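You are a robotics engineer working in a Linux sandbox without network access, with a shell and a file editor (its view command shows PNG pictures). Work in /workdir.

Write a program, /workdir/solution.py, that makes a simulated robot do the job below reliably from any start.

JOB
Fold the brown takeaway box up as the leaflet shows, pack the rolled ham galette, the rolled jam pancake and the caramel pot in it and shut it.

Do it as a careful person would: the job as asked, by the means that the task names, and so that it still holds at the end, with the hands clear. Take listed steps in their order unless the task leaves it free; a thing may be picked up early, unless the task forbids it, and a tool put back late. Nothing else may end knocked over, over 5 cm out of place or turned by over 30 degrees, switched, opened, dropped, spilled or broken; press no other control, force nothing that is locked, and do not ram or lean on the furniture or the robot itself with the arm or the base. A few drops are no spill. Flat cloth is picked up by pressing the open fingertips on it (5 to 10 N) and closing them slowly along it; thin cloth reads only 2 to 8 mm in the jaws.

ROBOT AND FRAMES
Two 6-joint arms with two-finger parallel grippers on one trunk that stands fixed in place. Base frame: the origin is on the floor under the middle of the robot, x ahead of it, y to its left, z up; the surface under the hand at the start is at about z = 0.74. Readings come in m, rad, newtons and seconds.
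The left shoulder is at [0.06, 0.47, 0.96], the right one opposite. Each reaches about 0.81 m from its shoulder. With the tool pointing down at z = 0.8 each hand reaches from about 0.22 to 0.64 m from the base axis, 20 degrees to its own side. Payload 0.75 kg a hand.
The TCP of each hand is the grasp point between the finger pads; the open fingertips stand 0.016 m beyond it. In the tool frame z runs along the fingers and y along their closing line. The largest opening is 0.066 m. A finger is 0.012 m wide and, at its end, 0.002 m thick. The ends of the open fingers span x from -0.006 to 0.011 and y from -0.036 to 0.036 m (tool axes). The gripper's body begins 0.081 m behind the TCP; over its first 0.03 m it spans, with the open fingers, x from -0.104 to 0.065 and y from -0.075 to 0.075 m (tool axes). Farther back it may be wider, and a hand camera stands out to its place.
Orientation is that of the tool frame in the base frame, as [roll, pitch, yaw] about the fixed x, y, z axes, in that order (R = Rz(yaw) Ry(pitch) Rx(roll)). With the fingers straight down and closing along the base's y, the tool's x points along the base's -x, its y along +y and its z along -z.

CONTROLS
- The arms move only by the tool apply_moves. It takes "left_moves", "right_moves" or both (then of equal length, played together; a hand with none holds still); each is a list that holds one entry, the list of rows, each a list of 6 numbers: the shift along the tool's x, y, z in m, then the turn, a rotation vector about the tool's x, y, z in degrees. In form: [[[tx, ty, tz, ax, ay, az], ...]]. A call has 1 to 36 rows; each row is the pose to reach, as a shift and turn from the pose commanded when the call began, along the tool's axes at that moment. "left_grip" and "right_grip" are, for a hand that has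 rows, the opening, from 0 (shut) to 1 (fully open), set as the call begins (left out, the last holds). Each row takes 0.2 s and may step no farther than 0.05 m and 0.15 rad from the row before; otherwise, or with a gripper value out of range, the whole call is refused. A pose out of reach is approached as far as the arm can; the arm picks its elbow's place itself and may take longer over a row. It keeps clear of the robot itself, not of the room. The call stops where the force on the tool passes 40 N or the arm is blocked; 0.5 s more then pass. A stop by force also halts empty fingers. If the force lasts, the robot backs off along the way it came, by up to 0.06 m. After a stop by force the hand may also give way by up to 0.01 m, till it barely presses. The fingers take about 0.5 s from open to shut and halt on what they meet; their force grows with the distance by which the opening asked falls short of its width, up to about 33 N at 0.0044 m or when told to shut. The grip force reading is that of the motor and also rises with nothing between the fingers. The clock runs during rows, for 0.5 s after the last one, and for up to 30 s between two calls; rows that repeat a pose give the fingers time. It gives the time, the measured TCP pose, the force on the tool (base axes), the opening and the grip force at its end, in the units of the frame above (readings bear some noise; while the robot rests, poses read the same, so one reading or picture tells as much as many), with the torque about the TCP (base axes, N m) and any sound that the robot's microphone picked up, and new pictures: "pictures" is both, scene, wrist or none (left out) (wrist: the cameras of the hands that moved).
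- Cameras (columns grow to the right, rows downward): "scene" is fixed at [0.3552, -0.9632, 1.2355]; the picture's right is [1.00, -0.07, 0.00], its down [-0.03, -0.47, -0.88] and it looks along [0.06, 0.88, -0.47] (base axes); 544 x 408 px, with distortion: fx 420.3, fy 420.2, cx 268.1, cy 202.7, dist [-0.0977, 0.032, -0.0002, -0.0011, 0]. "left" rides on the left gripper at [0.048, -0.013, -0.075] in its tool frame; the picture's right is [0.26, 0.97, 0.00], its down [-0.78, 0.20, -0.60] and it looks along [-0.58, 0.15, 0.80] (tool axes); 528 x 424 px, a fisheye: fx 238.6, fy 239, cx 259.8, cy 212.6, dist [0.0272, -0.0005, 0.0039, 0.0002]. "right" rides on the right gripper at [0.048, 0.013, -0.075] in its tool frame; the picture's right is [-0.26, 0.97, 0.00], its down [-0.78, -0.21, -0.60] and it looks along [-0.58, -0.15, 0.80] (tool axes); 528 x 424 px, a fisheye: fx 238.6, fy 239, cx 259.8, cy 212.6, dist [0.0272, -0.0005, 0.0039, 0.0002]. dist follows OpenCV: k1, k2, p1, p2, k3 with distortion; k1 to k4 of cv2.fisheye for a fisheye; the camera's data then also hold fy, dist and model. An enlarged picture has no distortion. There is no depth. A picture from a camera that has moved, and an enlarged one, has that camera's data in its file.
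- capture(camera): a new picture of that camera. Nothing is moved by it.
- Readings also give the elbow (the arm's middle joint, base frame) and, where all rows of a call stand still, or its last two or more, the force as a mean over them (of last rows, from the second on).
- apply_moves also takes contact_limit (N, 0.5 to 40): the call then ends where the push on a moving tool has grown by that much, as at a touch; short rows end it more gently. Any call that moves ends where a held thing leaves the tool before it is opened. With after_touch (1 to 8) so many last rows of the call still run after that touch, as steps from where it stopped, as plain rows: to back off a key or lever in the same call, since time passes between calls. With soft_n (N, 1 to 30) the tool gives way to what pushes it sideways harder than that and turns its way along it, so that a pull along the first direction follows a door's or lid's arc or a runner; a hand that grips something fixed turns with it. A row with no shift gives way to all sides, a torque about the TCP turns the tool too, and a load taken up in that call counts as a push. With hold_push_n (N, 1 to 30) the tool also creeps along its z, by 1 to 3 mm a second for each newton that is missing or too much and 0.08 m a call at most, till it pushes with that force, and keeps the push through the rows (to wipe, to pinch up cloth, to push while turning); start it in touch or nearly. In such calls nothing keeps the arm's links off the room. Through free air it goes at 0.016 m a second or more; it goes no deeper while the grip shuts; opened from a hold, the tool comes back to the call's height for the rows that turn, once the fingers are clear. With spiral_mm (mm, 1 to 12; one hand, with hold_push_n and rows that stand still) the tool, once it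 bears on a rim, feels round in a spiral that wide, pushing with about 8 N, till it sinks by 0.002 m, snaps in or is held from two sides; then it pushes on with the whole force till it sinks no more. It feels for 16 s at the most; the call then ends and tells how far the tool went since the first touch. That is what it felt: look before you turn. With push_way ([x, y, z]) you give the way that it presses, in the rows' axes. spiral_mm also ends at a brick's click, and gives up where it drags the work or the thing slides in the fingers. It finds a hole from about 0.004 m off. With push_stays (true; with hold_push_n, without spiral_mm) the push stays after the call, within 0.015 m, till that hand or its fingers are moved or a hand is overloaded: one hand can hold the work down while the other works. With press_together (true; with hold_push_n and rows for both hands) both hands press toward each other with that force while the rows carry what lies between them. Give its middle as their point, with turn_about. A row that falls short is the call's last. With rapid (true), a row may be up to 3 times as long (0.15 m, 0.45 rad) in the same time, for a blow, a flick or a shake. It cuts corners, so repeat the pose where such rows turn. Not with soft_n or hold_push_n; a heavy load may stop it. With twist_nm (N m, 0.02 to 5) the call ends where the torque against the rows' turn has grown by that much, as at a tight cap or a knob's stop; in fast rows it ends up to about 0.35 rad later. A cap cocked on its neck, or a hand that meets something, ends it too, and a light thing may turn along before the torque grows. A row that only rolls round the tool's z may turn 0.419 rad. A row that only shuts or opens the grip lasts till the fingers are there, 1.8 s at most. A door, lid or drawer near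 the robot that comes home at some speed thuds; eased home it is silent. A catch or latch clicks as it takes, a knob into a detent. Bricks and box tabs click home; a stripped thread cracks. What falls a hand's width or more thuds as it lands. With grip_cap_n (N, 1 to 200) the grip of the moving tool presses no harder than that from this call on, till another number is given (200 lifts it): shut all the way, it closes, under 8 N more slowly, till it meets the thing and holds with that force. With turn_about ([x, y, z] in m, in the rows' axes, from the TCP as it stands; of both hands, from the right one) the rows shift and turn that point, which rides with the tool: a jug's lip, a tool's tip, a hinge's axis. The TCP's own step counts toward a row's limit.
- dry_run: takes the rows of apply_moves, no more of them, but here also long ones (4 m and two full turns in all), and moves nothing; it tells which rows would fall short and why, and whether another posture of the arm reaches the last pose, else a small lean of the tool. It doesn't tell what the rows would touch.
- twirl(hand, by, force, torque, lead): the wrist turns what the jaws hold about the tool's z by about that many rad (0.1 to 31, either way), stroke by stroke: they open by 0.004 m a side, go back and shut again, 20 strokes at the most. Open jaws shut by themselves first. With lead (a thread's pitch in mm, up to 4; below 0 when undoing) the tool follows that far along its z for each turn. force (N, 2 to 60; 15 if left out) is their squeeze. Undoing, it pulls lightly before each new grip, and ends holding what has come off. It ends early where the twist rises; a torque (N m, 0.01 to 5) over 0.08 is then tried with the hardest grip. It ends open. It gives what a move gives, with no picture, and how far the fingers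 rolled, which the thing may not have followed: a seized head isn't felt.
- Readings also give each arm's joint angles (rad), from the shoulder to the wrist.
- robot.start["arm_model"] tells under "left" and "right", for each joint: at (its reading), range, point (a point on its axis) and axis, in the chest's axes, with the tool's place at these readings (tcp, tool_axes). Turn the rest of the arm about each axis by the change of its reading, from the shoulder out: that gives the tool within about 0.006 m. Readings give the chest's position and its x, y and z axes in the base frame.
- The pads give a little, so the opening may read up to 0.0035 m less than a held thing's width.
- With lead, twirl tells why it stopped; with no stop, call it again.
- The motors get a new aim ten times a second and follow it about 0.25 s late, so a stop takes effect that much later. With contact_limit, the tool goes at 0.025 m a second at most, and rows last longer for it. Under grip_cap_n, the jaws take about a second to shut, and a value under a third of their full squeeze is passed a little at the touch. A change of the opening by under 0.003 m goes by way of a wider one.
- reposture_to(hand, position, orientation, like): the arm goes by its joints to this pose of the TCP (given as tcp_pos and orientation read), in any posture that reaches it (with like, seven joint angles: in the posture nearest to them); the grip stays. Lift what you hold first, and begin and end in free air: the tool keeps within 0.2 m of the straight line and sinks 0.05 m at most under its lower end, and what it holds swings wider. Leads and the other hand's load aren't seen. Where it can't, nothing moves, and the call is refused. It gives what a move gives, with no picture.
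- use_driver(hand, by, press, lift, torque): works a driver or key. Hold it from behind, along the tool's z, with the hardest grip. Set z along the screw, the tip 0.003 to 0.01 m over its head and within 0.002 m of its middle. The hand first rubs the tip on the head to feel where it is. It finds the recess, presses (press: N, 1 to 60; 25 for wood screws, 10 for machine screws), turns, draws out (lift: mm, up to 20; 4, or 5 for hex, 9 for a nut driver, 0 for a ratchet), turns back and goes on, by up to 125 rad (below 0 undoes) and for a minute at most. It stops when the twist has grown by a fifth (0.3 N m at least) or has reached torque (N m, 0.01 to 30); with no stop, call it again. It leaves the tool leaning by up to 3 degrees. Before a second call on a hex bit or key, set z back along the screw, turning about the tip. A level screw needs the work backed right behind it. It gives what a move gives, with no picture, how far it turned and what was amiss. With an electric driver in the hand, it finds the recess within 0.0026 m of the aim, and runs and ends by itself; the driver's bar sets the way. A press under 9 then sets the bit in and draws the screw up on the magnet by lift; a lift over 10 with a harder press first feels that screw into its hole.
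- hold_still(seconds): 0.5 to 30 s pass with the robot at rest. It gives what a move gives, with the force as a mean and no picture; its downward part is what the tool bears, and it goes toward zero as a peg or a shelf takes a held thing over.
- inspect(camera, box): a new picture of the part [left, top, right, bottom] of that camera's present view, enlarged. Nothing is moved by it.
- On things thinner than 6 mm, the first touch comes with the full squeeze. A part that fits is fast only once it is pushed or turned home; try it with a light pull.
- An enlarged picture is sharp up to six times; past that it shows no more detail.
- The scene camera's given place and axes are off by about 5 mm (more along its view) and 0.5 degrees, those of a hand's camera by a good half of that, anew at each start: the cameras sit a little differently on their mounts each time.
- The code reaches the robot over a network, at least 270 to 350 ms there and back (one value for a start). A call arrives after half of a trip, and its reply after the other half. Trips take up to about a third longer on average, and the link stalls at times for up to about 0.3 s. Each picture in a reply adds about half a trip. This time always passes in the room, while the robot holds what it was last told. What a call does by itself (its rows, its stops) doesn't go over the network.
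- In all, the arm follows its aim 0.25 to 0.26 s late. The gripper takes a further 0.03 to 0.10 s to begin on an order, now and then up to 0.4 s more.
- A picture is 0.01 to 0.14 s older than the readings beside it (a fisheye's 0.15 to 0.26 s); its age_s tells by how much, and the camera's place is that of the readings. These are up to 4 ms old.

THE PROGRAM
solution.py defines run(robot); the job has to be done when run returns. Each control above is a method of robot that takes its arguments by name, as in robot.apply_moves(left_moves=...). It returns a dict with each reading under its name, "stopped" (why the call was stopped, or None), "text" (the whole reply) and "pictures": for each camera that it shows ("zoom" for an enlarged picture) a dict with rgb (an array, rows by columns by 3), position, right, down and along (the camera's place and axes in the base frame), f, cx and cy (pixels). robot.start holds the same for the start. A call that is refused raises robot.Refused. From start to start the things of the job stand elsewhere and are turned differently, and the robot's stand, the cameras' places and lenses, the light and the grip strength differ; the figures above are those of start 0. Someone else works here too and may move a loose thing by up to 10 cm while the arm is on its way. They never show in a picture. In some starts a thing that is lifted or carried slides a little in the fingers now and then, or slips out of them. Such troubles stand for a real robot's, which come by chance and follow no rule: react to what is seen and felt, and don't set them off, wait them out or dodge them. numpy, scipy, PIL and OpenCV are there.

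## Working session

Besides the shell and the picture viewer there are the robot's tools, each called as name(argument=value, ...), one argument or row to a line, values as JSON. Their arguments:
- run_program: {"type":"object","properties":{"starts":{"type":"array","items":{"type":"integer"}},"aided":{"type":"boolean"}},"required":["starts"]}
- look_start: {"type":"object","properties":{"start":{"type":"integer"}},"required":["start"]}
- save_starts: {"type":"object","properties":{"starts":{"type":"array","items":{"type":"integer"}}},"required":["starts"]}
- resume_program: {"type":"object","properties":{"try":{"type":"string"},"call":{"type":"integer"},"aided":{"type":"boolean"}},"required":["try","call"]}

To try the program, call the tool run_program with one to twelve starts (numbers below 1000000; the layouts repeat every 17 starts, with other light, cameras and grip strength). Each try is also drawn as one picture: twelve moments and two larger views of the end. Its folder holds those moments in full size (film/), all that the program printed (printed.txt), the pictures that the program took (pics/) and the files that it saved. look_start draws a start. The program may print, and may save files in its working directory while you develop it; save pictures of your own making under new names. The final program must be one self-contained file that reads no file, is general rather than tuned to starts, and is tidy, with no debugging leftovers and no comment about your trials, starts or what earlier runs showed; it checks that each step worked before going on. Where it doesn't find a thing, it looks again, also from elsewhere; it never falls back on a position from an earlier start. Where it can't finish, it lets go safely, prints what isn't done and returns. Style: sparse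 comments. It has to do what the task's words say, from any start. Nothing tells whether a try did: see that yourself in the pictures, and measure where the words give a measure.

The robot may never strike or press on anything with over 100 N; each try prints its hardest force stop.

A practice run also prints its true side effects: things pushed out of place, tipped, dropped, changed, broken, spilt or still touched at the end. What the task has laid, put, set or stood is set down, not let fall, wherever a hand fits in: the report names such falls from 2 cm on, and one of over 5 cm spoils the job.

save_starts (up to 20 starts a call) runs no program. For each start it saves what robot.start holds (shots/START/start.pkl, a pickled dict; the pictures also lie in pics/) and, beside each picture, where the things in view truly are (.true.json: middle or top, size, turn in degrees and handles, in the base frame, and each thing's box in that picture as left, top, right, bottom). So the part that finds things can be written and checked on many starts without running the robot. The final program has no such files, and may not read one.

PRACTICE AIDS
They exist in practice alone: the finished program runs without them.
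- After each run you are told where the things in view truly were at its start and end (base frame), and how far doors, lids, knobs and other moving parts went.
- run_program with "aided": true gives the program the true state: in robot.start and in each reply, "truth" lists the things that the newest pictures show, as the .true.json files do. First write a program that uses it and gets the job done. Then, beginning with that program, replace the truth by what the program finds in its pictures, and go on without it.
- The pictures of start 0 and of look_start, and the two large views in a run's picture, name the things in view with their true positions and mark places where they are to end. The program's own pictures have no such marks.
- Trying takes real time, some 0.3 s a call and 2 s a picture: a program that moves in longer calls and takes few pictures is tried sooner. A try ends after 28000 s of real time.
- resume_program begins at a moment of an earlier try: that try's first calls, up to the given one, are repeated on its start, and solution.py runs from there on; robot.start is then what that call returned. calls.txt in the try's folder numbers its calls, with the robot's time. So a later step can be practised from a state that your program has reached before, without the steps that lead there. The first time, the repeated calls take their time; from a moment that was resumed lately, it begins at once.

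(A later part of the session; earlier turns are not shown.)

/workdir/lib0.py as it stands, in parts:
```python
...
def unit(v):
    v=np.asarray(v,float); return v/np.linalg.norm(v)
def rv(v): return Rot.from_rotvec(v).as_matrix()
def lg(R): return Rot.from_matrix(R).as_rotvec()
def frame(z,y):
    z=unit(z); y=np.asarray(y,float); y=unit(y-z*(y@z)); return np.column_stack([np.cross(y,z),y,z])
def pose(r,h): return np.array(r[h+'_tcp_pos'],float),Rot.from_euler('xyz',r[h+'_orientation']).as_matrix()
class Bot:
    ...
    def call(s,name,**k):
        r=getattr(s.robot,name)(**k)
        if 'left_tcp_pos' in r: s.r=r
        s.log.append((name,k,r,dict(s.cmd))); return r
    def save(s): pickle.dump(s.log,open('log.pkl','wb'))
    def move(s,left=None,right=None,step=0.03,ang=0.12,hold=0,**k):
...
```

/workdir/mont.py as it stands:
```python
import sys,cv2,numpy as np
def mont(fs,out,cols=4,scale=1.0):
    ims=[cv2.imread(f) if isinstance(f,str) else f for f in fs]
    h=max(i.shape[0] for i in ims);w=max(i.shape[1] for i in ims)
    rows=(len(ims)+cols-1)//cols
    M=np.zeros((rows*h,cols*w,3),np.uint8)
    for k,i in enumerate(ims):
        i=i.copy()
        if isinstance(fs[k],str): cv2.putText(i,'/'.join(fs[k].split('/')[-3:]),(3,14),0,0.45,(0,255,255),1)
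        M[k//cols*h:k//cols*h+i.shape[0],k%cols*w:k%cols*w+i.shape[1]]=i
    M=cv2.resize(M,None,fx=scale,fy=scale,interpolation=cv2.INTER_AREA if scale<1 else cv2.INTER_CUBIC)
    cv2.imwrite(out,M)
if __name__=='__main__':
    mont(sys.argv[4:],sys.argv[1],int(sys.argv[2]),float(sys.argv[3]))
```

View /tmp/m.png

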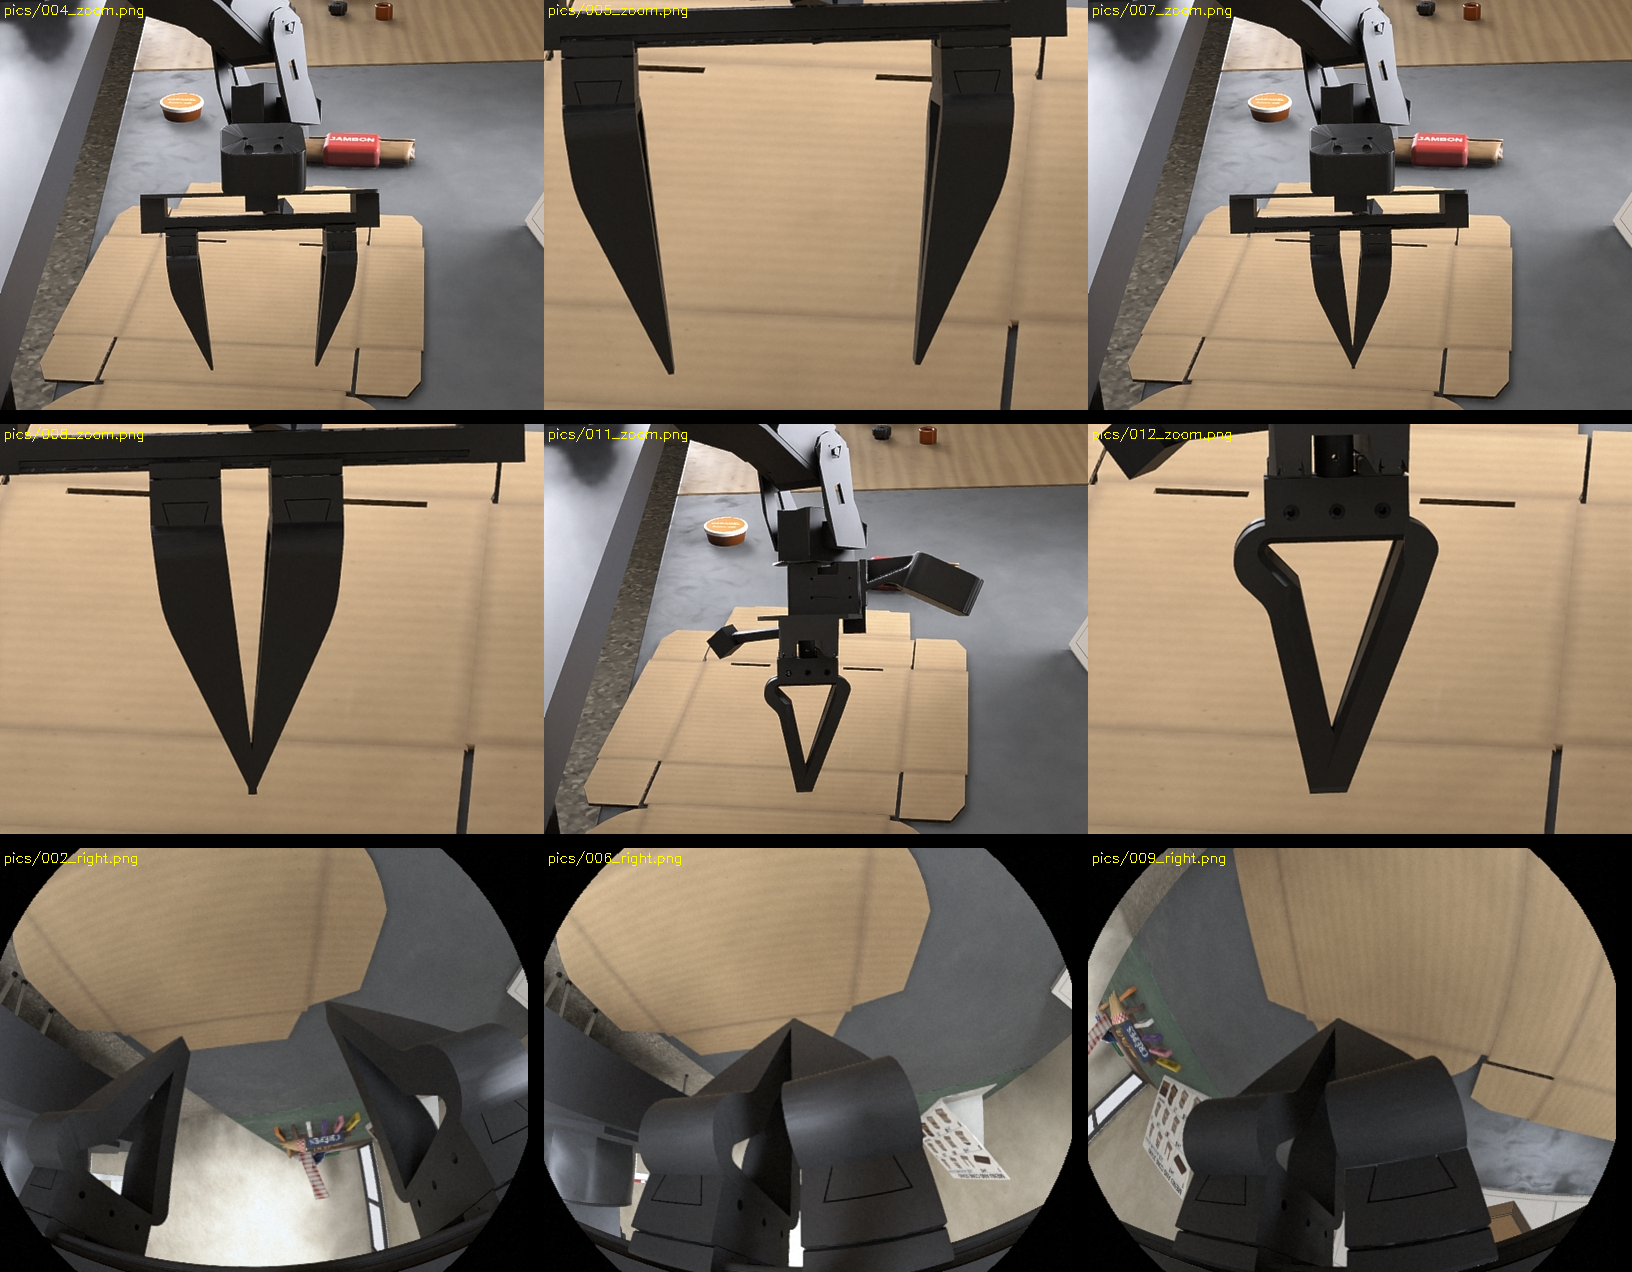

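```bash
cd /workdir
cat > kin.py <<'E'
class Kin:
    """Closed-form kinematics of one arm; joints: waist, shoulder, elbow, forearm roll, wrist pitch, wrist roll."""
    def __init__(s,start,h):
        m=start['arm_model'][h]; P=np.array(m['point'])
        s.S=P[1]+np.round(start['chest position'],3)
        s.a=np.linalg.norm(P[3]-P[1]); s.b=np.linalg.norm(P[5]-P[3]); s.c=np.linalg.norm(m['tcp']-P[5])
        s.bend=np.arccos((P[3]-P[1])[2]/s.a)*np.sign((P[3]-P[1])[:2]@(P[5]-P[1])[:2])-m['at'][1]
        k=np.sign(m['axis'][0][2]); s.sign=np.array([k,1,1,k,1,k]); s.lim=np.delete(m['range'],2,0)
    def joints(s,r,h): return np.delete(r[h+'_joint angles'],2)*s.sign
    def chain(s,q):
        A=rz(q[0]); E=s.S+A@ry(q[1]+s.bend)[:,2]*s.a
        F=A@ry(q[1]+q[2]); W=E+F[:,2]*s.b
        G=F@rz(q[3]); R=G@ry(q[4])@rz(q[5])
        return W+R[:,2]*s.c,R,np.array([s.S,s.S,E,W,W,W]),np.array([[0,0,1],A[:,1],A[:,1],F[:,2],G[:,1],R[:,2]])
    def fk(s,q): return s.chain(q)[:2]
    def ik(s,p,R):
        d=p-R[:,2]*s.c-s.S; L=np.linalg.norm(d)
        if L>s.a+s.b-1e-4: return None
        q0=np.arctan2(d[1],d[0]); th=np.arccos(d[2]/L)
        up=th-np.arccos((s.a**2+L*L-s.b**2)/(2*s.a*L)); fore=th+np.arccos((s.b**2+L*L-s.a**2)/(2*s.b*L))
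        M=(rz(q0)@ry(fore)).T@R
        return np.array([q0,up-s.bend,fore-up+s.bend,np.arctan2(M[1,2],M[0,2]),np.arccos(np.clip(M[2,2],-1,1)),np.arctan2(M[2,1],-M[2,0])])
def rx(a): c,s=np.cos(a),np.sin(a); return np.array([[1,0,0],[0,c,-s],[0,s,c]])
def ry(a): c,s=np.cos(a),np.sin(a); return np.array([[c,0,s],[0,1,0],[-s,0,c]])
def rz(a): c,s=np.cos(a),np.sin(a); return np.array([[c,-s,0],[s,c,0],[0,0,1]])
E
cat > t.py <<'E'
exec(open('lib0.py').read());exec(open('kin.py').read())
import json
L=pickle.load(open('runs/004_start0/log.pkl','rb'))
for h in('left','right'):
    K=Kin(L[0][2],h); print(K.S,K.a,K.b,K.c,K.bend)
    for n,k,r,c in L[:9]:
        if 'left_tcp_pos' not in r: continue
        q=K.joints(r,h); p,R=pose(r,h); pp,RR=K.fk(q)
        print(h,(pp-p)*1e3,lg(RR@R.T),K.ik(p,R)-q); 
        if h=='left': break
for n,k,r,c in L[1:49]:
    if 'left_tcp_pos' not in r: continue
    q=K.ik(*pose(r,h)); qc=K.ik(*c[h]); print(np.round(qc*1e3),np.round((qc-q)*1e3,1))
acc={}
for s in range(17):
    t={x['name'].replace('brown takeaway box','').strip():x for x in json.load(open(f'shots/{s}/pics/000_scene.true.json'))['things']}
    if 'lid' not in t or 'inner wall' not in t: continue
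    V=unit(np.array(t['inner wall']['centre'])-t['lid']['centre']);U=np.array([V[1],-V[0],0])
    for n,x in t.items():
        for f in('pivot','centre'):
            if f in x and 'pivot' in x:
                d=np.array(x[f])-t['']['centre']; acc.setdefault((n,f),[]).append([d@U,d@V])
print({k:np.round(np.mean(v,0)*1e3,1).tolist() for k,v in acc.items()})
E
python3 t.py
```

```text
[0.06 0.47 0.96] 0.3058853543404783 0.3000375143211262 0.19972228218203394 0.1959722357074169
left [ 0.1041  0.1186 -0.0713] [ 0.0007  0.     -0.0004] [-0.0001 -0.0004  0.0002 -0.0005 -0.0003 -0.0004]
[ 0.06 -0.47  0.96] 0.3058472494563258 0.2999606807566618 0.19972693859367094 0.19610850178419093
right [-0.3325  0.1191  0.3956] [ 0.0007  0.0011 -0.0007] [-0.0002  0.0005  0.0006 -0.0013 -0.0012 -0.0006]
right [-0.4551 -0.3049  0.0064] [0.0004 0.0019 0.0007] [ 0.001   0.0006 -0.0008 -0.0014 -0.0014  0.0026]
right [0.0828 0.5303 0.0302] [ 0.001  -0.0011  0.0016] [-0.0013  0.0004 -0.      0.0001  0.0012 -0.0002]
right [-0.3403 -0.0127 -0.0054] [0.0002 0.0001 0.001 ] [-0.0005  0.0009 -0.0015  0.0001  0.0007  0.0002]
right [ 0.0609 -0.1436 -0.013 ] [-0.0002  0.0022 -0.0002] [ 0.001  -0.0009  0.0014 -0.0014 -0.0016  0.0026]
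[ 381.  134. 2165.    0.  843.  381.] [ -7.5  -2.4  11.4 -10.6  -5.8  -2.1]
[ 551.  316. 2082. -475. 1072. 2422.] [ -0.   10.5  -6.9 -12.5   6.2   8.5]
[ 551.  316. 2082. -475. 1072. 2422.] [ -0.8   6.   -2.5 -12.5   3.7   5.1]
[ 551.  316. 2082. -475. 1072.  850.] [ -2.3   5.7  -1.3 -11.    2.    4. ]
[ 835.  479. 1731.   -0.  931.  835.] [ 1.1 10.7 -7.5  3.  -5.9 -0.1]
[ 835.  479. 1731.    0.  931.  835.] [ 0.5 10.9 -6.7 -1.3 -3.1  0.7]
[ 831.  483. 1725.    0.  934.  831.] [-0.4 11.  -9.4 -1.3 -0.5 -0.2]
[ 828.  486. 1718.    0.  937.  828.] [-2.1 10.2 -6.7 -1.9  2.7 -1.4]
[ 824.  490. 1712.    0.  940.  824.] [-2.3 10.2 -8.8 -2.   4.7 -1.5]
[ 821.  493. 1706.    0.  943.  821.] [ -3.1   9.7 -10.9  -2.    7.3  -2.3]
[ 814.  501. 1692.    0.  949.  814.] [ -2.3  11.9 -12.4  -2.    6.6  -1.5]
[ 801.  515. 1666.    0.  961.  801.] [ -2.    9.1 -12.4  -2.1   9.4  -1.2]
[ 805.  512. 1672.    0.  957.  805.] [ 1.3  4.8 -4.2 -2.1  5.5  2.1]
[ 808.  508. 1679.    0.  954.  808.] [ 2.   1.2  1.9 -2.1  3.   4.8]
[ 811.  504. 1686.    0.  951.  811.] [ 3.  -2.5  3.8 -3.   4.2  6.3]
[ 814.  501. 1692.    0.  949.  814.] [ 3.2 -6.3  5.3 -3.1  3.7  6.5]
[ 821.  493. 1706.    0.  943.  821.] [  2.1 -13.7   7.4  -1.5   0.2   3.5]
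[ 835.  479. 1731.    0.  931.  835.] [  0.7 -17.6   6.6  -2.8  -0.    4. ]
[ 838.  483. 1724.    0.  934.  838.] [  2.6 -11.2  -2.3  -2.8   2.6   4.7]
[ 841.  487. 1717.    0.  938.  841.] [ 2.8 -6.3 -8.6 -2.8  4.   4.9]
[ 844.  491. 1710.    0.  941.  844.] [  0.7  -1.7 -10.1  -1.7   5.9   2.3]
[ 847.  495. 1703.    0.  944.  847.] [  2.3   2.5 -10.8  -2.3   7.4   4.1]
[ 853.  503. 1688.    0.  950.  853.] [ 2.  10.6 -8.9 -1.7  5.9  3.3]
[ 865.  519. 1659.    0.  963.  865.] [  2.4  12.  -12.8  -2.6   6.4   5.5]
[ 862.  515. 1666.    0.  960.  862.] [-0.7  7.5 -4.3 -2.6  2.3  2.4]
[ 859.  511. 1674.    0.  957.  859.] [-3.6  3.5  3.1 -2.6 -1.  -0.5]
[ 856.  507. 1681.    0.  954.  856.] [-2.3 -1.1  9.8 -2.6 -3.1 -2.3]
[ 853.  503. 1688.    0.  950.  853.] [-5.  -4.4  7.1 -1.3 -1.5 -3.7]
[ 847.  495. 1703.    0.  944.  847.] [ -2.4 -12.2   8.9  -2.4  -0.5  -2.6]
[ 835.  479. 1731.    0.  931.  835.] [ -1.7 -18.7   7.   -2.8   0.8  -1.6]
[ 835.  475. 1730.    0.  937.  835.] [ -2.1 -15.2   4.   -1.6   5.2  -2.7]
[ 835.  471. 1729.    0.  942.  835.] [ -1.7 -15.9   1.6  -1.6   8.3  -2.3]
[ 835.  467. 1727.    0.  947.  835.] [ -1.7 -17.4   0.9  -2.8   5.6  -1.6]
[ 835.  464. 1726.    0.  952.  835.] [ -1.1 -16.   -2.   -2.8   7.1  -1. ]
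[ 835.  456. 1723.    0.  963.  835.] [ -1.1 -17.8  -4.7  -2.2   6.5  -1.4]
[ 835.  441. 1716.    0.  984.  835.] [ -0.9 -14.5 -10.9  -3.2   7.3  -0.6]
[ 835.  445. 1718.    0.  979.  835.] [ -0.9 -10.6  -7.4  -3.2   0.1  -0.6]
[ 835.  449. 1719.    0.  973.  835.] [-1.4 -5.7 -6.4 -2.7  1.1  0.7]
[ 835.  452. 1721.    0.  968.  835.] [-1.4 -2.5 -3.3 -1.6 -0.2 -0.9]
[ 835.  456. 1723.    0.  963.  835.] [-1.2  1.1 -1.5 -2.4 -1.9 -0.2]
[ 835.  464. 1726.    0.  952.  835.] [-1.   7.7  2.3 -2.5 -0.3  0.1]
[ 835.  479. 1731.    0.  931.  835.] [-1.1 11.9  6.3 -3.1 -3.5  0.2]
{('front wall', 'pivot'): [-0.1, 84.2], ('front wall', 'centre'): [0.0, 111.0], ('wall top', 'pivot'): [-0.0, 137.3], ('wall top', 'centre'): [-0.1, 140.8], ('right side', 'pivot'): [-94.0, -0.0], ('right side', 'centre'): [-120.7, 0.1], ('right front ear', 'pivot'): [-121.2, 80.9], ('right front ear', 'centre'): [-120.6, 110.1], ('inner wall', 'pivot'): [-0.0, 144.0], ('inner wall', 'centre'): [-0.1, 170.2], ('left side', 'pivot'): [94.0, 0.3], ('left side', 'centre'): [120.7, 0.1], ('left front ear', 'pivot'): [121.3, 80.7], ('left front ear', 'centre'): [120.4, 110.2], ('back wall', 'pivot'): [-0.1, -83.8], ('back wall', 'centre'): [-0.0, -110.6], ('right back ear', 'pivot'): [-121.4, -80.5], ('right back ear', 'centre'): [-120.4, -109.8], ('left back ear', 'pivot'): [121.3, -80.4], ('left back ear', 'centre'): [120.6, -109.9], ('lid', 'pivot'): [0.0, -136.9], ('lid', 'centre'): [-0.1, -216.1], ('right lid wing', 'pivot'): [-89.4, -216.0], ('right lid wing', 'centre'): [-109.9, -219.5], ('left lid wing', 'pivot'): [89.4, -215.7], ('left lid wing', 'centre'): [110.0, -219.3]}
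```

```bash
cd /workdir; cat > exp.py <<'E'
def run(robot):
    b=Bot(robot)
    try: go(b)
    finally: b.save()
def go(b):
    D=frame([0,0,-1],[0,1,0])
    T={x['name']:x for x in b.robot.start['truth']}
    c=np.array(T['brown takeaway box']['centre'])
    rng=np.random.default_rng(1)
    for h,o,sg in(('right','left',1),('left','right',-1)):
        K=Kin(b.robot.start,h)
        b.move(**{o:([0.3,0.42*sg,0.95],D)},step=0.045)
        q=K.ik(*b.cmd[h])
        Q=[]
        while len(Q)<22:
            p=np.array([rng.uniform(0.26,0.5),c[1]+rng.uniform(-0.25,0.15),rng.uniform(0.80,0.92)])
            az=np.arctan2(*(p-K.S)[1::-1])
            R=rz(az)@ry(-np.radians(rng.uniform(-15,50)))@rx(np.radians(rng.uniform(-35,35)))@D@rz(rng.uniform(-2.8,2.8))
            qq=K.ik(p,R)
            if qq is None or qq[2]<0.5 or qq[4]<0.3 or abs(qq[5])>2.8 or abs(qq[3])>1.4: continue
            cam=p+R@[0.048,0,-0.075]; a=R@unit([-0.2,0,1]); hit=cam+a*(0.74-cam[2])/a[2]
            if abs(hit[0]-c[0])>0.06 or abs(hit[1]-c[1]+0.07)>0.17 or (p-R[:,2]*0.15)[0]<0.26: continue
            Q.append(qq)
        Q.sort(key=lambda x:x[5])
        for qq in Q+[K.ik(np.array([0.3,-0.3*sg,0.95]),D)]:
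            n=int(np.abs(qq-q).max()/0.2)+2
            b.move(**{h:[K.fk(q+(qq-q)*i/n) for i in range(1,n+1)]},hold=2,step=0.045,ang=0.14,pictures='wrist'); q=qq
E
cat lib0.py kin.py exp.py > solution.py
cat > vis.py <<'E'
def project(P,cam):
    """Pixels of points given in the camera's axes (right, down, along)."""
    x,y,z=P[...,0],P[...,1],P[...,2]
    k=cam.get('dist')
    if cam.get('model')=='fisheye':
        r=np.hypot(x,y)+1e-12; t=np.arctan2(r,z); t2=t*t
        g=t*(1+t2*(k[0]+t2*(k[1]+t2*(k[2]+t2*k[3]))))/r
        a,b,ok=x*g,y*g,t<1.04
    else:
        zz=np.maximum(z,1e-3); a,b=x/zz,y/zz; r2=a*a+b*b; ok=z>0.01
        if k is not None:
            g=1+r2*(k[0]+r2*(k[1]+r2*k[4])); ok=ok&(r2<1.2)
            a,b=a*g+2*k[2]*a*b+k[3]*(r2+2*a*a),b*g+k[2]*(r2+2*b*b)+2*k[3]*a*b
    u=a*cam['f']+cam['cx']; v=b*cam.get('fy',cam['f'])+cam['cy']
    H,W=cam['rgb'].shape[:2]
    return np.stack([u,v],-1),ok&(u>1)&(v>1)&(u<W-2)&(v<H-2)
def cam_pose(cam):
    U,_,V=np.linalg.svd(np.column_stack([cam['right'],cam['down'],cam['along']]))
    return np.array(cam['position'],float),U@V
def sample(img,uv):
    flat=uv.reshape(-1,2).astype(np.float32); n=len(flat)
    pad=np.zeros((-(-n//1024)*1024,2),np.float32); pad[:n]=flat
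    out=cv2.remap(img,pad.reshape(-1,1024,2),None,cv2.INTER_LINEAR,borderMode=cv2.BORDER_REPLICATE)
    return out.reshape(len(pad),*img.shape[2:])[:n].reshape(uv.shape[:-1]+img.shape[2:])
E
python3 mont.py /tmp/m.png 4 0.75 shots/{9,10,11,12,13,14,15,16}/pics/000_scene.png shots/{2,3,8,14}/pics/000_right.png shots/{2,3,8,14}/pics/000_left.png
```

```text
(no output)
```

run_program(
  starts=[9,12],
  aided=true,
)

```text
start 9: the program ran to its end; ended at 161 s after 50 calls; force stops 0; side effects: none; picture: runs/005_start9/film.png
truly, at the start (base frame, m): brown takeaway box middle [0.339, -0.051, 0.741], turned 178.0 degrees; rolled ham galette middle [0.557, 0.062, 0.752], turned 164.0 degrees; brown takeaway box inside top [0.339, -0.052, 0.743], turned 178.0 degrees; rolled jam pancake middle [0.38, 0.192, 0.752], turned -14.0 degrees; caramel pot middle [0.304, 0.337, 0.749], turned 57.0 degrees; brown takeaway box right side middle [0.218, -0.047, 0.741], turned to 0.0 degrees (shut 90.0, open 0.0); brown takeaway box back wall middle [0.335, -0.161, 0.741], turned to -0.0 degrees (shut 90.0, open 0.0); brown takeaway box right back ear middle [0.215, -0.157, 0.741], turned to 0.0 degrees (shut 90.0, open 0.0); brown takeaway box front wall middle [0.343, 0.06, 0.741], turned to -0.0 degrees (shut 90.0, open 0.0); brown takeaway box right front ear middle [0.222, 0.063, 0.741], turned to -0.0 degrees (shut 90.0, open 0.0); brown takeaway box wall top middle [0.344, 0.09, 0.741], turned to -0.0 degrees (shut 90.0, open 0.0); brown takeaway box left side middle [0.46, -0.055, 0.741], turned to 0.0 degrees (shut 90.0, open 0.0); brown takeaway box inner wall middle [0.344, 0.119, 0.741], turned to -0.0 degrees (shut 90.0, open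 0.0); brown takeaway box left back ear middle [0.456, -0.165, 0.741], turned to 0.0 degrees (shut 90.0, open 0.0); brown takeaway box left front ear middle [0.463, 0.055, 0.741], turned to -0.0 degrees (shut 90.0, open 0.0); brown takeaway box lid middle [0.332, -0.267, 0.741], turned to 0.0 degrees (shut 90.0, open 0.0)
truly, at the end (base frame, m): brown takeaway box middle [0.339, -0.051, 0.741], turned 178.0 degrees; rolled ham galette middle [0.557, 0.062, 0.752], turned 164.0 degrees; brown takeaway box inside top [0.339, -0.052, 0.743], turned 178.0 degrees; rolled jam pancake middle [0.38, 0.192, 0.752], turned -14.0 degrees; caramel pot middle [0.304, 0.337, 0.749], turned 57.0 degrees; brown takeaway box lid flap middle [0.329, -0.368, 0.741], turned to 0.0 degrees (shut 90.0, open 0.0); brown takeaway box lid middle [0.332, -0.267, 0.741], turned to 0.0 degrees (shut 90.0, open 0.0); brown takeaway box right lid wing middle [0.222, -0.267, 0.741], turned to 0.0 degrees (shut 90.0, open 0.0); brown takeaway box inner wall middle [0.344, 0.119, 0.741], turned to -0.0 degrees (shut 90.0, open 0.0); brown takeaway box left lid wing middle [0.442, -0.274, 0.741], turned to 0.0 degrees (shut 90.0, open 0.0); brown takeaway box wall top middle [0.344, 0.09, 0.741], turned to -0.0 degrees (shut 90.0, open 0.0); brown takeaway box front wall middle [0.343, 0.06, 0.741], turned to -0.0 degrees (shut 90.0, open 0.0); brown takeaway box right front ear middle [0.222, 0.063, 0.741], turned to -0.0 degrees (shut 90.0, open 0.0); brown takeaway box back wall middle [0.335, -0.161, 0.741], turned to -0.0 degrees (shut 90.0, open 0.0); brown takeaway box right back ear middle [0.215, -0.157, 0.741], turned to 0.0 degrees (shut 90.0, open 0.0); brown takeaway box left front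 ear middle [0.463, 0.055, 0.741], turned to -0.0 degrees (shut 90.0, open 0.0)
truly, parts that move: brown takeaway box right side turns from 90 (shut) to 0 (open) degrees: 0 at the start, 0 to 0 on the way, 0 at the end; brown takeaway box back wall turns from 90 (shut) to 0 (open) degrees: -0 at the start, -0 to -0 on the way, -0 at the end; brown takeaway box right back ear turns from 90 (shut) to 0 (open) degrees: 0 at the start, 0 to 0 on the way, 0 at the end; brown takeaway box front wall turns from 90 (shut) to 0 (open) degrees: -0 at the start, -0 to -0 on the way, -0 at the end; brown takeaway box right front ear turns from 90 (shut) to 0 (open) degrees: -0 at the start, -0 to -0 on the way, -0 at the end; brown takeaway box wall top turns from 90 (shut) to 0 (open) degrees: -0 at the start, -0 to -0 on the way, -0 at the end; brown takeaway box left side turns from 90 (shut) to 0 (open) degrees: 0 at the start, 0 to 0 on the way, 0 at the end; brown takeaway box inner wall turns from 90 (shut) to 0 (open) degrees: -0 at the start, -0 to -0 on the way, -0 at the end

start 12: the program ran to its end; ended at 170 s after 50 calls; force stops 0; side effects: none; picture: runs/005_start12/film.png
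truly, at the start (base frame, m): brown takeaway box middle [0.4, -0.122, 0.741], turned 179.0 degrees; rolled ham galette middle [0.539, 0.119, 0.752], turned 26.0 degrees; brown takeaway box inside top [0.4, -0.124, 0.743], turned 179.0 degrees; rolled jam pancake middle [0.425, 0.163, 0.752], turned -98.0 degrees; caramel pot middle [0.336, 0.225, 0.749], turned 149.0 degrees; brown takeaway box inner wall middle [0.402, 0.048, 0.741], turned to -0.0 degrees (shut 90.0, open 0.0); brown takeaway box wall top middle [0.402, 0.019, 0.741], turned to -0.0 degrees (shut 90.0, open 0.0); brown takeaway box front wall middle [0.401, -0.011, 0.741], turned to -0.0 degrees (shut 90.0, open 0.0); brown takeaway box right front ear middle [0.281, -0.01, 0.741], turned to -0.0 degrees (shut 90.0, open 0.0); brown takeaway box right side middle [0.279, -0.12, 0.741], turned to 0.0 degrees (shut 90.0, open 0.0); brown takeaway box left front ear middle [0.522, -0.014, 0.741], turned to -0.0 degrees (shut 90.0, open 0.0); brown takeaway box right back ear middle [0.278, -0.23, 0.741], turned to 0.0 degrees (shut 90.0, open 0.0); brown takeaway box back wall middle [0.398, -0.233, 0.741], turned to -0.0 degrees (shut 90.0, open 0.0); brown takeaway box right lid wing middle [0.287, -0.34, 0.741], turned to 0.0 degrees (shut 90.0, open 0.0); brown takeaway box left side middle [0.52, -0.124, 0.741], turned to 0.0 degrees (shut 90.0, open 0.0); brown takeaway box lid middle [0.397, -0.338, 0.741], turned to 0.0 degrees (shut 90.0, open 0.0)
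truly, at the end (base frame, m): brown takeaway box middle [0.4, -0.122, 0.741], turned 179.0 degrees; rolled ham galette middle [0.539, 0.119, 0.752], turned 26.0 degrees; brown takeaway box inside top [0.4, -0.124, 0.743], turned 179.0 degrees; rolled jam pancake middle [0.425, 0.163, 0.752], turned -98.0 degrees; caramel pot middle [0.336, 0.225, 0.749], turned 149.0 degrees; brown takeaway box right lid wing middle [0.287, -0.34, 0.741], turned to 0.0 degrees (shut 90.0, open 0.0); brown takeaway box lid flap middle [0.395, -0.439, 0.741], turned to 0.0 degrees (shut 90.0, open 0.0); brown takeaway box lid middle [0.397, -0.338, 0.741], turned to 0.0 degrees (shut 90.0, open 0.0); brown takeaway box right back ear middle [0.278, -0.23, 0.741], turned to 0.0 degrees (shut 90.0, open 0.0); brown takeaway box back wall middle [0.398, -0.233, 0.741], turned to -0.0 degrees (shut 90.0, open 0.0); brown takeaway box left lid wing middle [0.507, -0.343, 0.741], turned to 0.0 degrees (shut 90.0, open 0.0); brown takeaway box inner wall middle [0.402, 0.048, 0.741], turned to -0.0 degrees (shut 90.0, open 0.0); brown takeaway box left back ear middle [0.519, -0.234, 0.741], turned to 0.0 degrees (shut 90.0, open 0.0); brown takeaway box wall top middle [0.402, 0.019, 0.741], turned to -0.0 degrees (shut 90.0, open 0.0); brown takeaway box right side middle [0.279, -0.12, 0.741], turned to 0.0 degrees (shut 90.0, open 0.0); brown takeaway box right front ear middle [0.281, -0.01, 0.741], turned to -0.0 degrees (shut 90.0, open 0.0)
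truly, parts that move: brown takeaway box inner wall turns from 90 (shut) to 0 (open) degrees: -0 at the start, -0 to -0 on the way, -0 at the end; brown takeaway box wall top turns from 90 (shut) to 0 (open) degrees: -0 at the start, -0 to -0 on the way, -0 at the end; brown takeaway box front wall turns from 90 (shut) to 0 (open) degrees: -0 at the start, -0 to -0 on the way, -0 at the end; brown takeaway box right front ear turns from 90 (shut) to 0 (open) degrees: -0 at the start, -0 to -0 on the way, -0 at the end; brown takeaway box right side turns from 90 (shut) to 0 (open) degrees: 0 at the start, 0 to 0 on the way, 0 at the end; brown takeaway box left front ear turns from 90 (shut) to 0 (open) degrees: -0 at the start, -0 to -0 on the way, -0 at the end; brown takeaway box right back ear turns from 90 (shut) to 0 (open) degrees: 0 at the start, 0 to 0 on the way, 0 at the end; brown takeaway box back wall turns from 90 (shut) to 0 (open) degrees: -0 at the start, -0 to -0 on the way, -0 at the end
```

View /tmp/m.png

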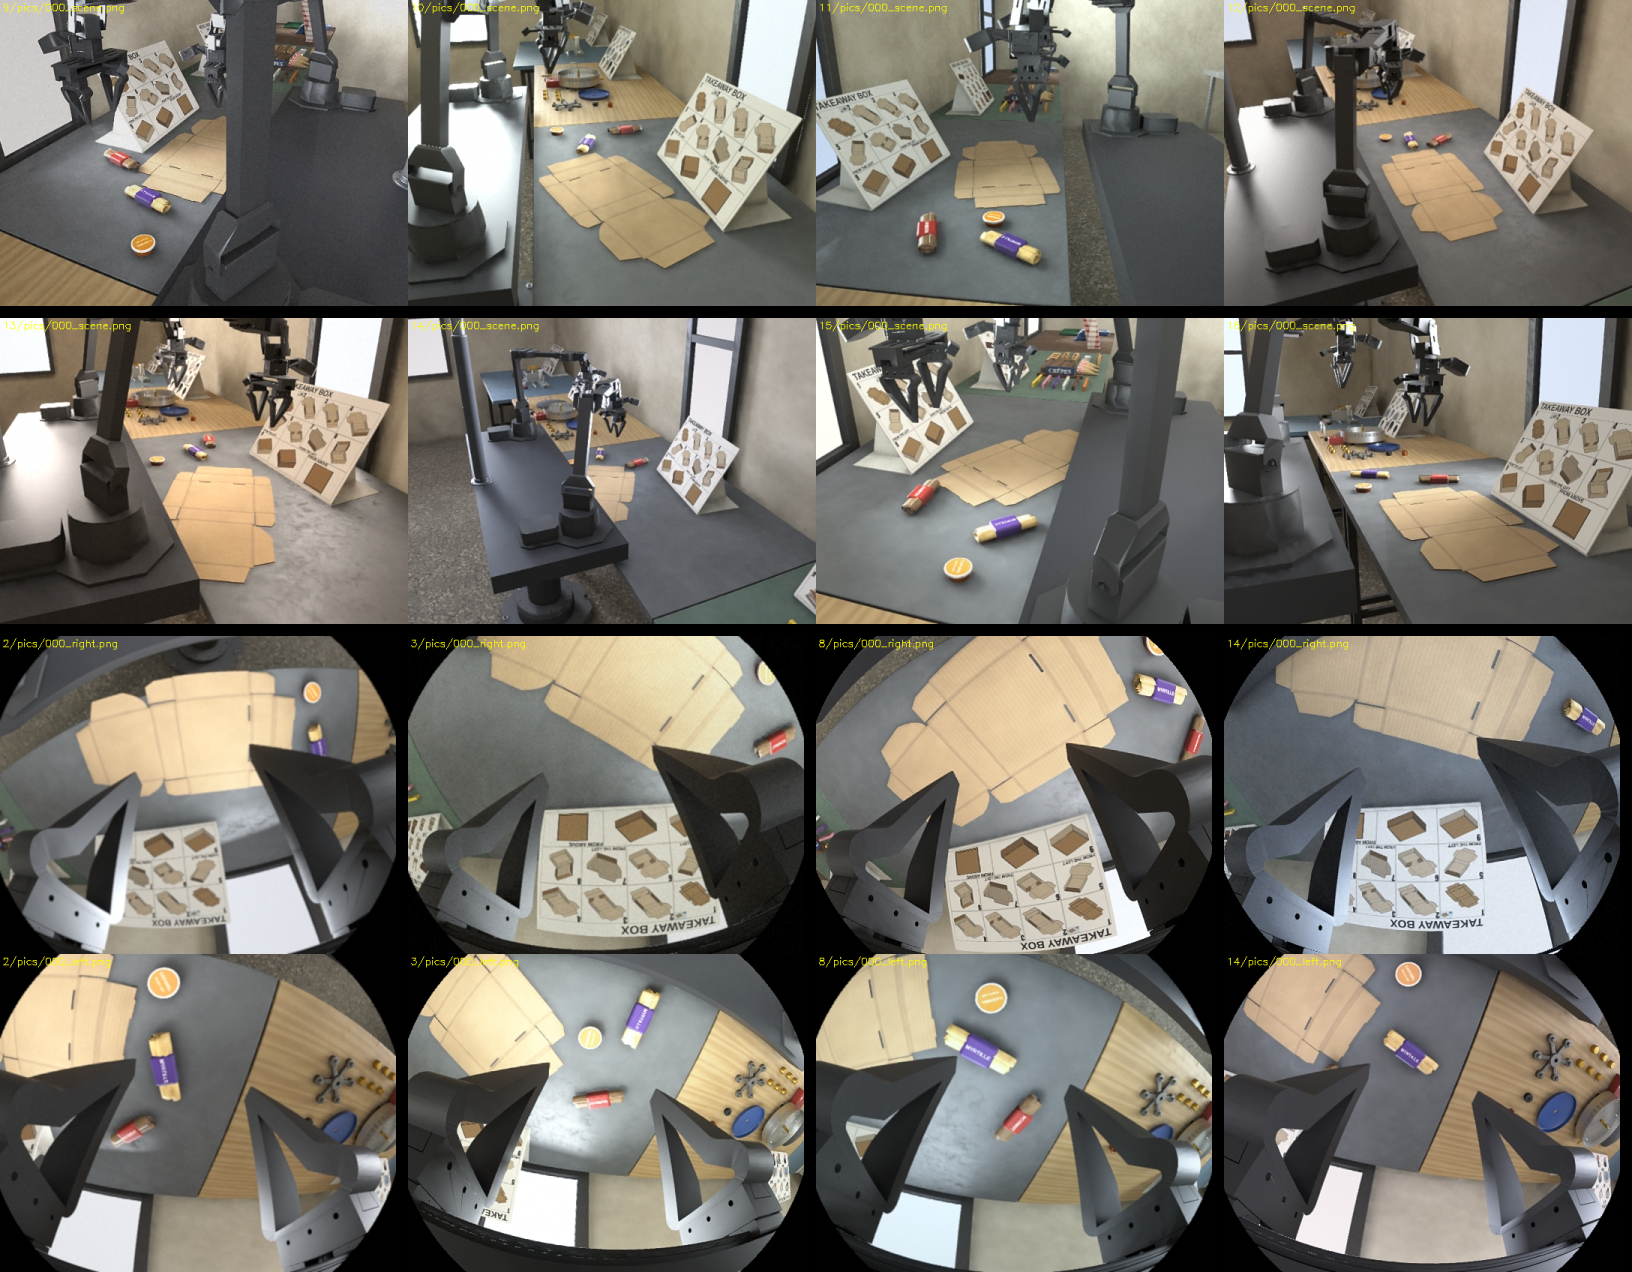

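```bash
cd /workdir; cat > flat.py <<'E'
HALF=np.array([(0,195),(34,195),(35.5,198),(68.5,198),(70,195),(88,195),(91,144),(91,137.3),(95.5,137.3),(95.5,90),None or (np.nan,np.nan),
 (97,140),(135,140),(144.5,121),(144.5,81),(147,81),(147,-80.5),(144.5,-80.5),(144.5,-121),(135,-140),(97,-140),(np.nan,np.nan),
 (97,-143),(108,-150),(118,-161),(127,-175),(134,-190),(134,-269),(90,-287),(90,-294),(84,-294),(73,-338),(0,-338)])*1e-3
def outline(step=0.006):
    P=[];T=[];I=[]
    for sg in(1,-1):
        H=HALF*[sg,1]
        for i,(a,b) in enumerate(zip(H[:-1],H[1:])):
            L=np.linalg.norm(b-a)
            if not L>0.009: continue
            n=max(1,int((L-0.004)/step)); t=(b-a)/L
            for f in (np.arange(n)+0.5)/n:
                P.append([*(a+t*(0.002+f*(L-0.004))),0]); T.append([-t[1]*sg,t[0]*sg,0]); I.append(i)
    return np.array(P),np.array(T),np.array(I)
def fit_flat(cam,R,t,ranges=(25,18,12,8,5,3,3)):
    P,N,I=outline()
    im=cam['rgb'].astype(np.float32); f=cv2.GaussianBlur(im[...,0]-im[...,2],(0,0),0.8)
    for rg in ranges:
        uv,ok=project(P@R.T+t,cam)
        Tn=np.cross(N,[0,0,1.]); d=project((P+Tn*1e-3)@R.T+t,cam)[0]-uv; n=np.stack([d[:,1],-d[:,0]],1); n/=np.linalg.norm(n,axis=1,keepdims=True)+1e-12
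        n*=np.sign(((project((P+N*1e-3)@R.T+t,cam)[0]-uv)*n).sum(1))[:,None]
        s=np.arange(-rg-2,rg+2.01,0.5); v=sample(f,uv[:,None]+s[None,:,None]*n[:,None])
        g=v[:,:-4]-v[:,4:]; k=np.argmax(g[:,1:-1],1)+1; ar=np.arange(len(k)); a,b,c=g[ar,k-1],g[ar,k],g[ar,k+1]
        off=s[k+2]+0.5*np.clip(0.5*(a-c)/(a-2*b+c-1e-6),-1,1); ok&=(b>10)&(b>=a)&(b>=c)
        tgt=uv+off[:,None]*n
        for it in range(4):
            def res(x): return ((project((P@R.T+t)@rv(x[:3]).T+x[3:],cam)[0]-tgt)*n).sum(1)[ok]
            r=res(np.zeros(6)); J=np.stack([(res(e*1e-5)-r)/1e-5 for e in np.eye(6)],1)
            w=1/(1+(r/(rg*0.25))**2)**2; H=J.T@(J*w[:,None])+np.diag([100]*3+[2500]*3)*rg
            x=-np.linalg.solve(H,J.T@(w*r)); R=rv(x[:3])@R; t=rv(x[:3])@t+x[3:]
    sc=1/np.abs(((project((P+N*1e-3)@R.T+t,cam)[0]-project(P@R.T+t,cam)[0])*n).sum(1))[ok]
    return R,t,np.linalg.inv(H)*0.25,r,I[ok],sc
E
cat > t.py <<'E'
for f in 'lib0 kin vis flat'.split(): exec(open(f+'.py').read())
from mont import mont
out=[];ims=[];res={}
for s in(9,12):
    L=pickle.load(open(f'runs/005_start{s}/log.pkl','rb'))
    T={}
    for l in L: T.update({x['name'].replace('brown takeaway box','').strip():x for x in l[2].get('truth',[])})
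    ref={'':(0,0),'front wall':(0,111),'right side':(-120.7,0),'left side':(120.7,0),'inner wall':(0,170.2),'lid':(0,-216.1),'back wall':(0,-110.6),'right lid wing':(-110,-219.4),'left lid wing':(110,-219.4),'left front ear':(120.5,110),'right front ear':(-120.5,110),'left back ear':(120.5,-110),'right back ear':(-120.5,-110)}
    A=np.array([complex(*v) for v in ref.values()])*1e-3;B=np.array([complex(*T[k]['centre'][:2]) for k in ref])
    a=np.angle(((B-B.mean())*np.conj(A-A.mean())).sum()); c=B.mean()-A.mean()*np.exp(1j*a); c=np.array([c.real,c.imag,0.743]); RB=rz(a)
    for n,k,r,cm in L[1:]:
        for h,cam in r['pictures'].items():
            if len(k[h+'_moves'][0])==36: continue
            pc,Rc=cam_pose(cam); R0,t0=Rc.T@RB,Rc.T@(c-pc)
            R,t,C,e,I,sc=fit_flat(cam,R0,t0)
            good=np.abs(e)<1
            for i,x in zip(I[np.abs(e)<2.5],(e*sc)[np.abs(e)<2.5]): res.setdefault(i,[]).append(x)
            Rt=RB@R.T; pt=c-Rt@t
            p,RR=pose(r,h); dR=Rt@Rc.T; tcp=pt+dR@(p-pc)
            K=Kin(L[0][2],h); q=K.ik(p,RR)
            if len(out)%3==0: print(s,h[0],np.round(q,2),good.sum(),'dp',np.round((tcp-p)*1e3,1),'dR tool',np.round(np.degrees(RR.T@lg(dR)),1),'sd',np.round(np.sqrt(np.diag(C)[3:].sum())*1e3,1))
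            out.append(dict(s=s,h=h,q=q,qc=K.ik(*cm[h]),p=p,R=RR,pc=pc,Rc=Rc,pt=pt,Rt=Rt,C=C,n=good.sum()))
            im=cam['rgb'][:,:,::-1].copy()
            for (a_,b_),col in(((R0,t0),(0,0,255)),((R,t),(0,255,0))):
                uv,ok=project(outline()[0]@a_.T+b_,cam)
                for u in uv[ok]: cv2.circle(im,(int(round(u[0])),int(round(u[1]))),1,col,-1)
            ims.append(im)
print({int(i):round(float(np.median(v)),1) for i,v in sorted(res.items())})
pickle.dump(out,open('calib.pkl','wb')); mont(ims[::15],'/tmp/m.png',3,0.8)
E
python3 t.py
```

```text
9 r [ 0.75  0.38  1.56  0.14  1.29 -2.69] 103 dp [-0.3  0.4  4.3] dR tool [ 1.4 -0.4 -0. ] sd 1.1
9 r [ 0.99  0.25  2.09 -0.01  0.36 -2.58] 82 dp [-2.6 -4.5  3.3] dR tool [0.9 0.5 1. ] sd 1.5
9 r [ 0.27 -0.11  2.55  1.33  0.74 -1.82] 149 dp [-1.1 -4.5  2.2] dR tool [ 1.  -0.8  0.4] sd 0.9
9 r [ 1.02  0.42  1.68 -0.28  1.17 -0.21] 127 dp [-2.8 -1.3  3.8] dR tool [-1.  -0.8 -0.1] sd 0.8
9 r [ 1.09  0.75  1.34 -0.24  0.84  0.09] 62 dp [-1.5 -4.9  5.6] dR tool [-1.2 -0.6 -0.1] sd 1.6
9 r [0.59 0.98 0.85 0.47 1.56 1.23] 118 dp [ 0.8 -0.3  5.8] dR tool [-0.7  1.1 -0.2] sd 0.5
9 r [ 1.1   0.49  1.45 -0.29  1.21  2.04] 128 dp [-4.2 -0.3  3.8] dR tool [ 0.2  0.9 -0.1] sd 0.8
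9 r [ 0.85  0.16  1.99 -0.02  0.96  2.71] 107 dp [-2.3  1.   4. ] dR tool [0.8 0.6 0.2] sd 1.3
9 l [-0.74  0.77  0.98 -0.42  1.65 -2.34] 76 dp [-1.4 -1.3 -9.1] dR tool [ 2.9 -0.1  1.9] sd 1.9
9 l [-0.95  0.55  1.58 -0.03  0.76 -0.95] 73 dp [  3.  -10.8   0.5] dR tool [ 0.9 -1.7  2.6] sd 1.6
9 l [-0.97  0.68  1.29 -0.5   0.91 -0.55] 114 dp [ 2.3 -7.  -3.2] dR tool [-0.  -2.6  2.6] sd 0.6
9 l [-0.72  0.52  1.83 -0.84  0.59 -0.  ] 83 dp [ 4.1 -3.2 -4. ] dR tool [-0.9 -2.3  3. ] sd 1.9
9 l [-1.01  0.86  0.96 -0.51  0.93  0.98] 105 dp [-5.8 -8.5 -1.7] dR tool [-2.5  0.1  2.8] sd 0.8
9 l [-1.04  0.78  1.38 -0.93  0.35  1.31] 95 dp [-5.4 -5.6 -0.2] dR tool [-1.8  0.1  3.1] sd 0.9
9 l [-0.78  0.94  0.72 -0.34  1.65  2.29] 133 dp [-6.5 -3.7 -5.5] dR tool [-0.3  2.4  1.8] sd 0.6
9 l [-0.62 -0.13  2.1   0.    1.17 -0.62] 44 dp [-55.5 -12.2  36.4] dR tool [ -4.5 -14.   -2.4] sd 4.2
12 r [ 0.51  0.49  1.97  0.95  0.83 -2.29] 80 dp [ 6.1 -0.5  2.1] dR tool [ 1.3 -0.2  4.8] sd 1.5
12 r [ 0.93  0.69  1.15 -0.06  1.17 -0.69] 83 dp [-0.5  1.1 -0.6] dR tool [-0.3 -1.3  4.4] sd 1.7
12 r [0.47 0.7  1.2  0.29 1.51 0.07] 87 dp [ 2.1  1.  -1. ] dR tool [-2.  -0.6  3.8] sd 1.0
12 r [ 0.64  0.35  1.73 -0.23  1.12  0.44] 75 dp [ 4.2  2.7 -3.5] dR tool [-1.4  1.2  4.9] sd 2.7
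12 r [0.52 0.1  2.06 0.05 0.69 1.37] 120 dp [ 1.2 -1.  -0.9] dR tool [-1.   1.   5.1] sd 1.1
12 r [0.41 0.69 1.44 0.6  1.18 2.07] 131 dp [2.7 0.1 0.6] dR tool [0.3 2.2 4.5] sd 0.6
12 r [ 0.88  0.62  1.35 -0.14  1.11  2.58] 126 dp [-0.7 -2.1 -1.5] dR tool [1.1 1.7 4.5] sd 0.7
12 l [-0.79  0.63  1.38 -0.84  0.64 -2.72] 201 dp [-12.7  -8.3  -8.1] dR tool [ 3.6 -0.8  7. ] sd 0.5
12 l [-1.21  0.84  1.13  0.66  1.1  -2.06] 50 dp [-10.7  41.8 -37.8] dR tool [20.2 -9.6 10.9] sd 4.0
12 l [-1.    0.83  1.18 -0.33  0.44 -1.63] 107 dp [-15.4 -13.3   1. ] dR tool [ 1.5 -1.8  7.6] sd 1.2
12 l [-1.02  0.75  1.23 -0.02  0.92 -0.96] 67 dp [ -5.3 -12.9   2.4] dR tool [-1.4 -4.9  6. ] sd 0.8
12 l [-1.13  0.8   0.95 -0.05  0.95 -0.57] 130 dp [ -7.5 -12.7   0.2] dR tool [-3.1 -4.3  6. ] sd 0.7
12 l [-0.78  0.61  1.39 -0.81  0.82  1.16] 153 dp [-10.1  -7.8  -9.7] dR tool [-3.3  3.9  6.2] sd 0.7
12 l [-0.71  0.69  1.27 -0.81  1.06  1.54] 156 dp [ -8.5  -6.  -13.8] dR tool [-1.3  5.9  4.9] sd 0.6
12 l [-1.06  0.95  0.92  0.07  0.73  2.59] 148 dp [-13.3 -14.3   2.9] dR tool [1.6 3.5 7.1] sd 0.5
{0: 0.0, 2: 0.1, 4: 0.1, 5: -0.1, 8: 0.7, 11: -0.3, 12: -0.1, 13: -0.4, 15: 0.1, 17: -0.3, 18: 0.2, 19: 0.1, 22: 0.4, 23: 0.5, 24: 0.8, 25: 0.8, 26: -0.1, 27: -0.1, 30: -0.1, 31: 0.1}
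```

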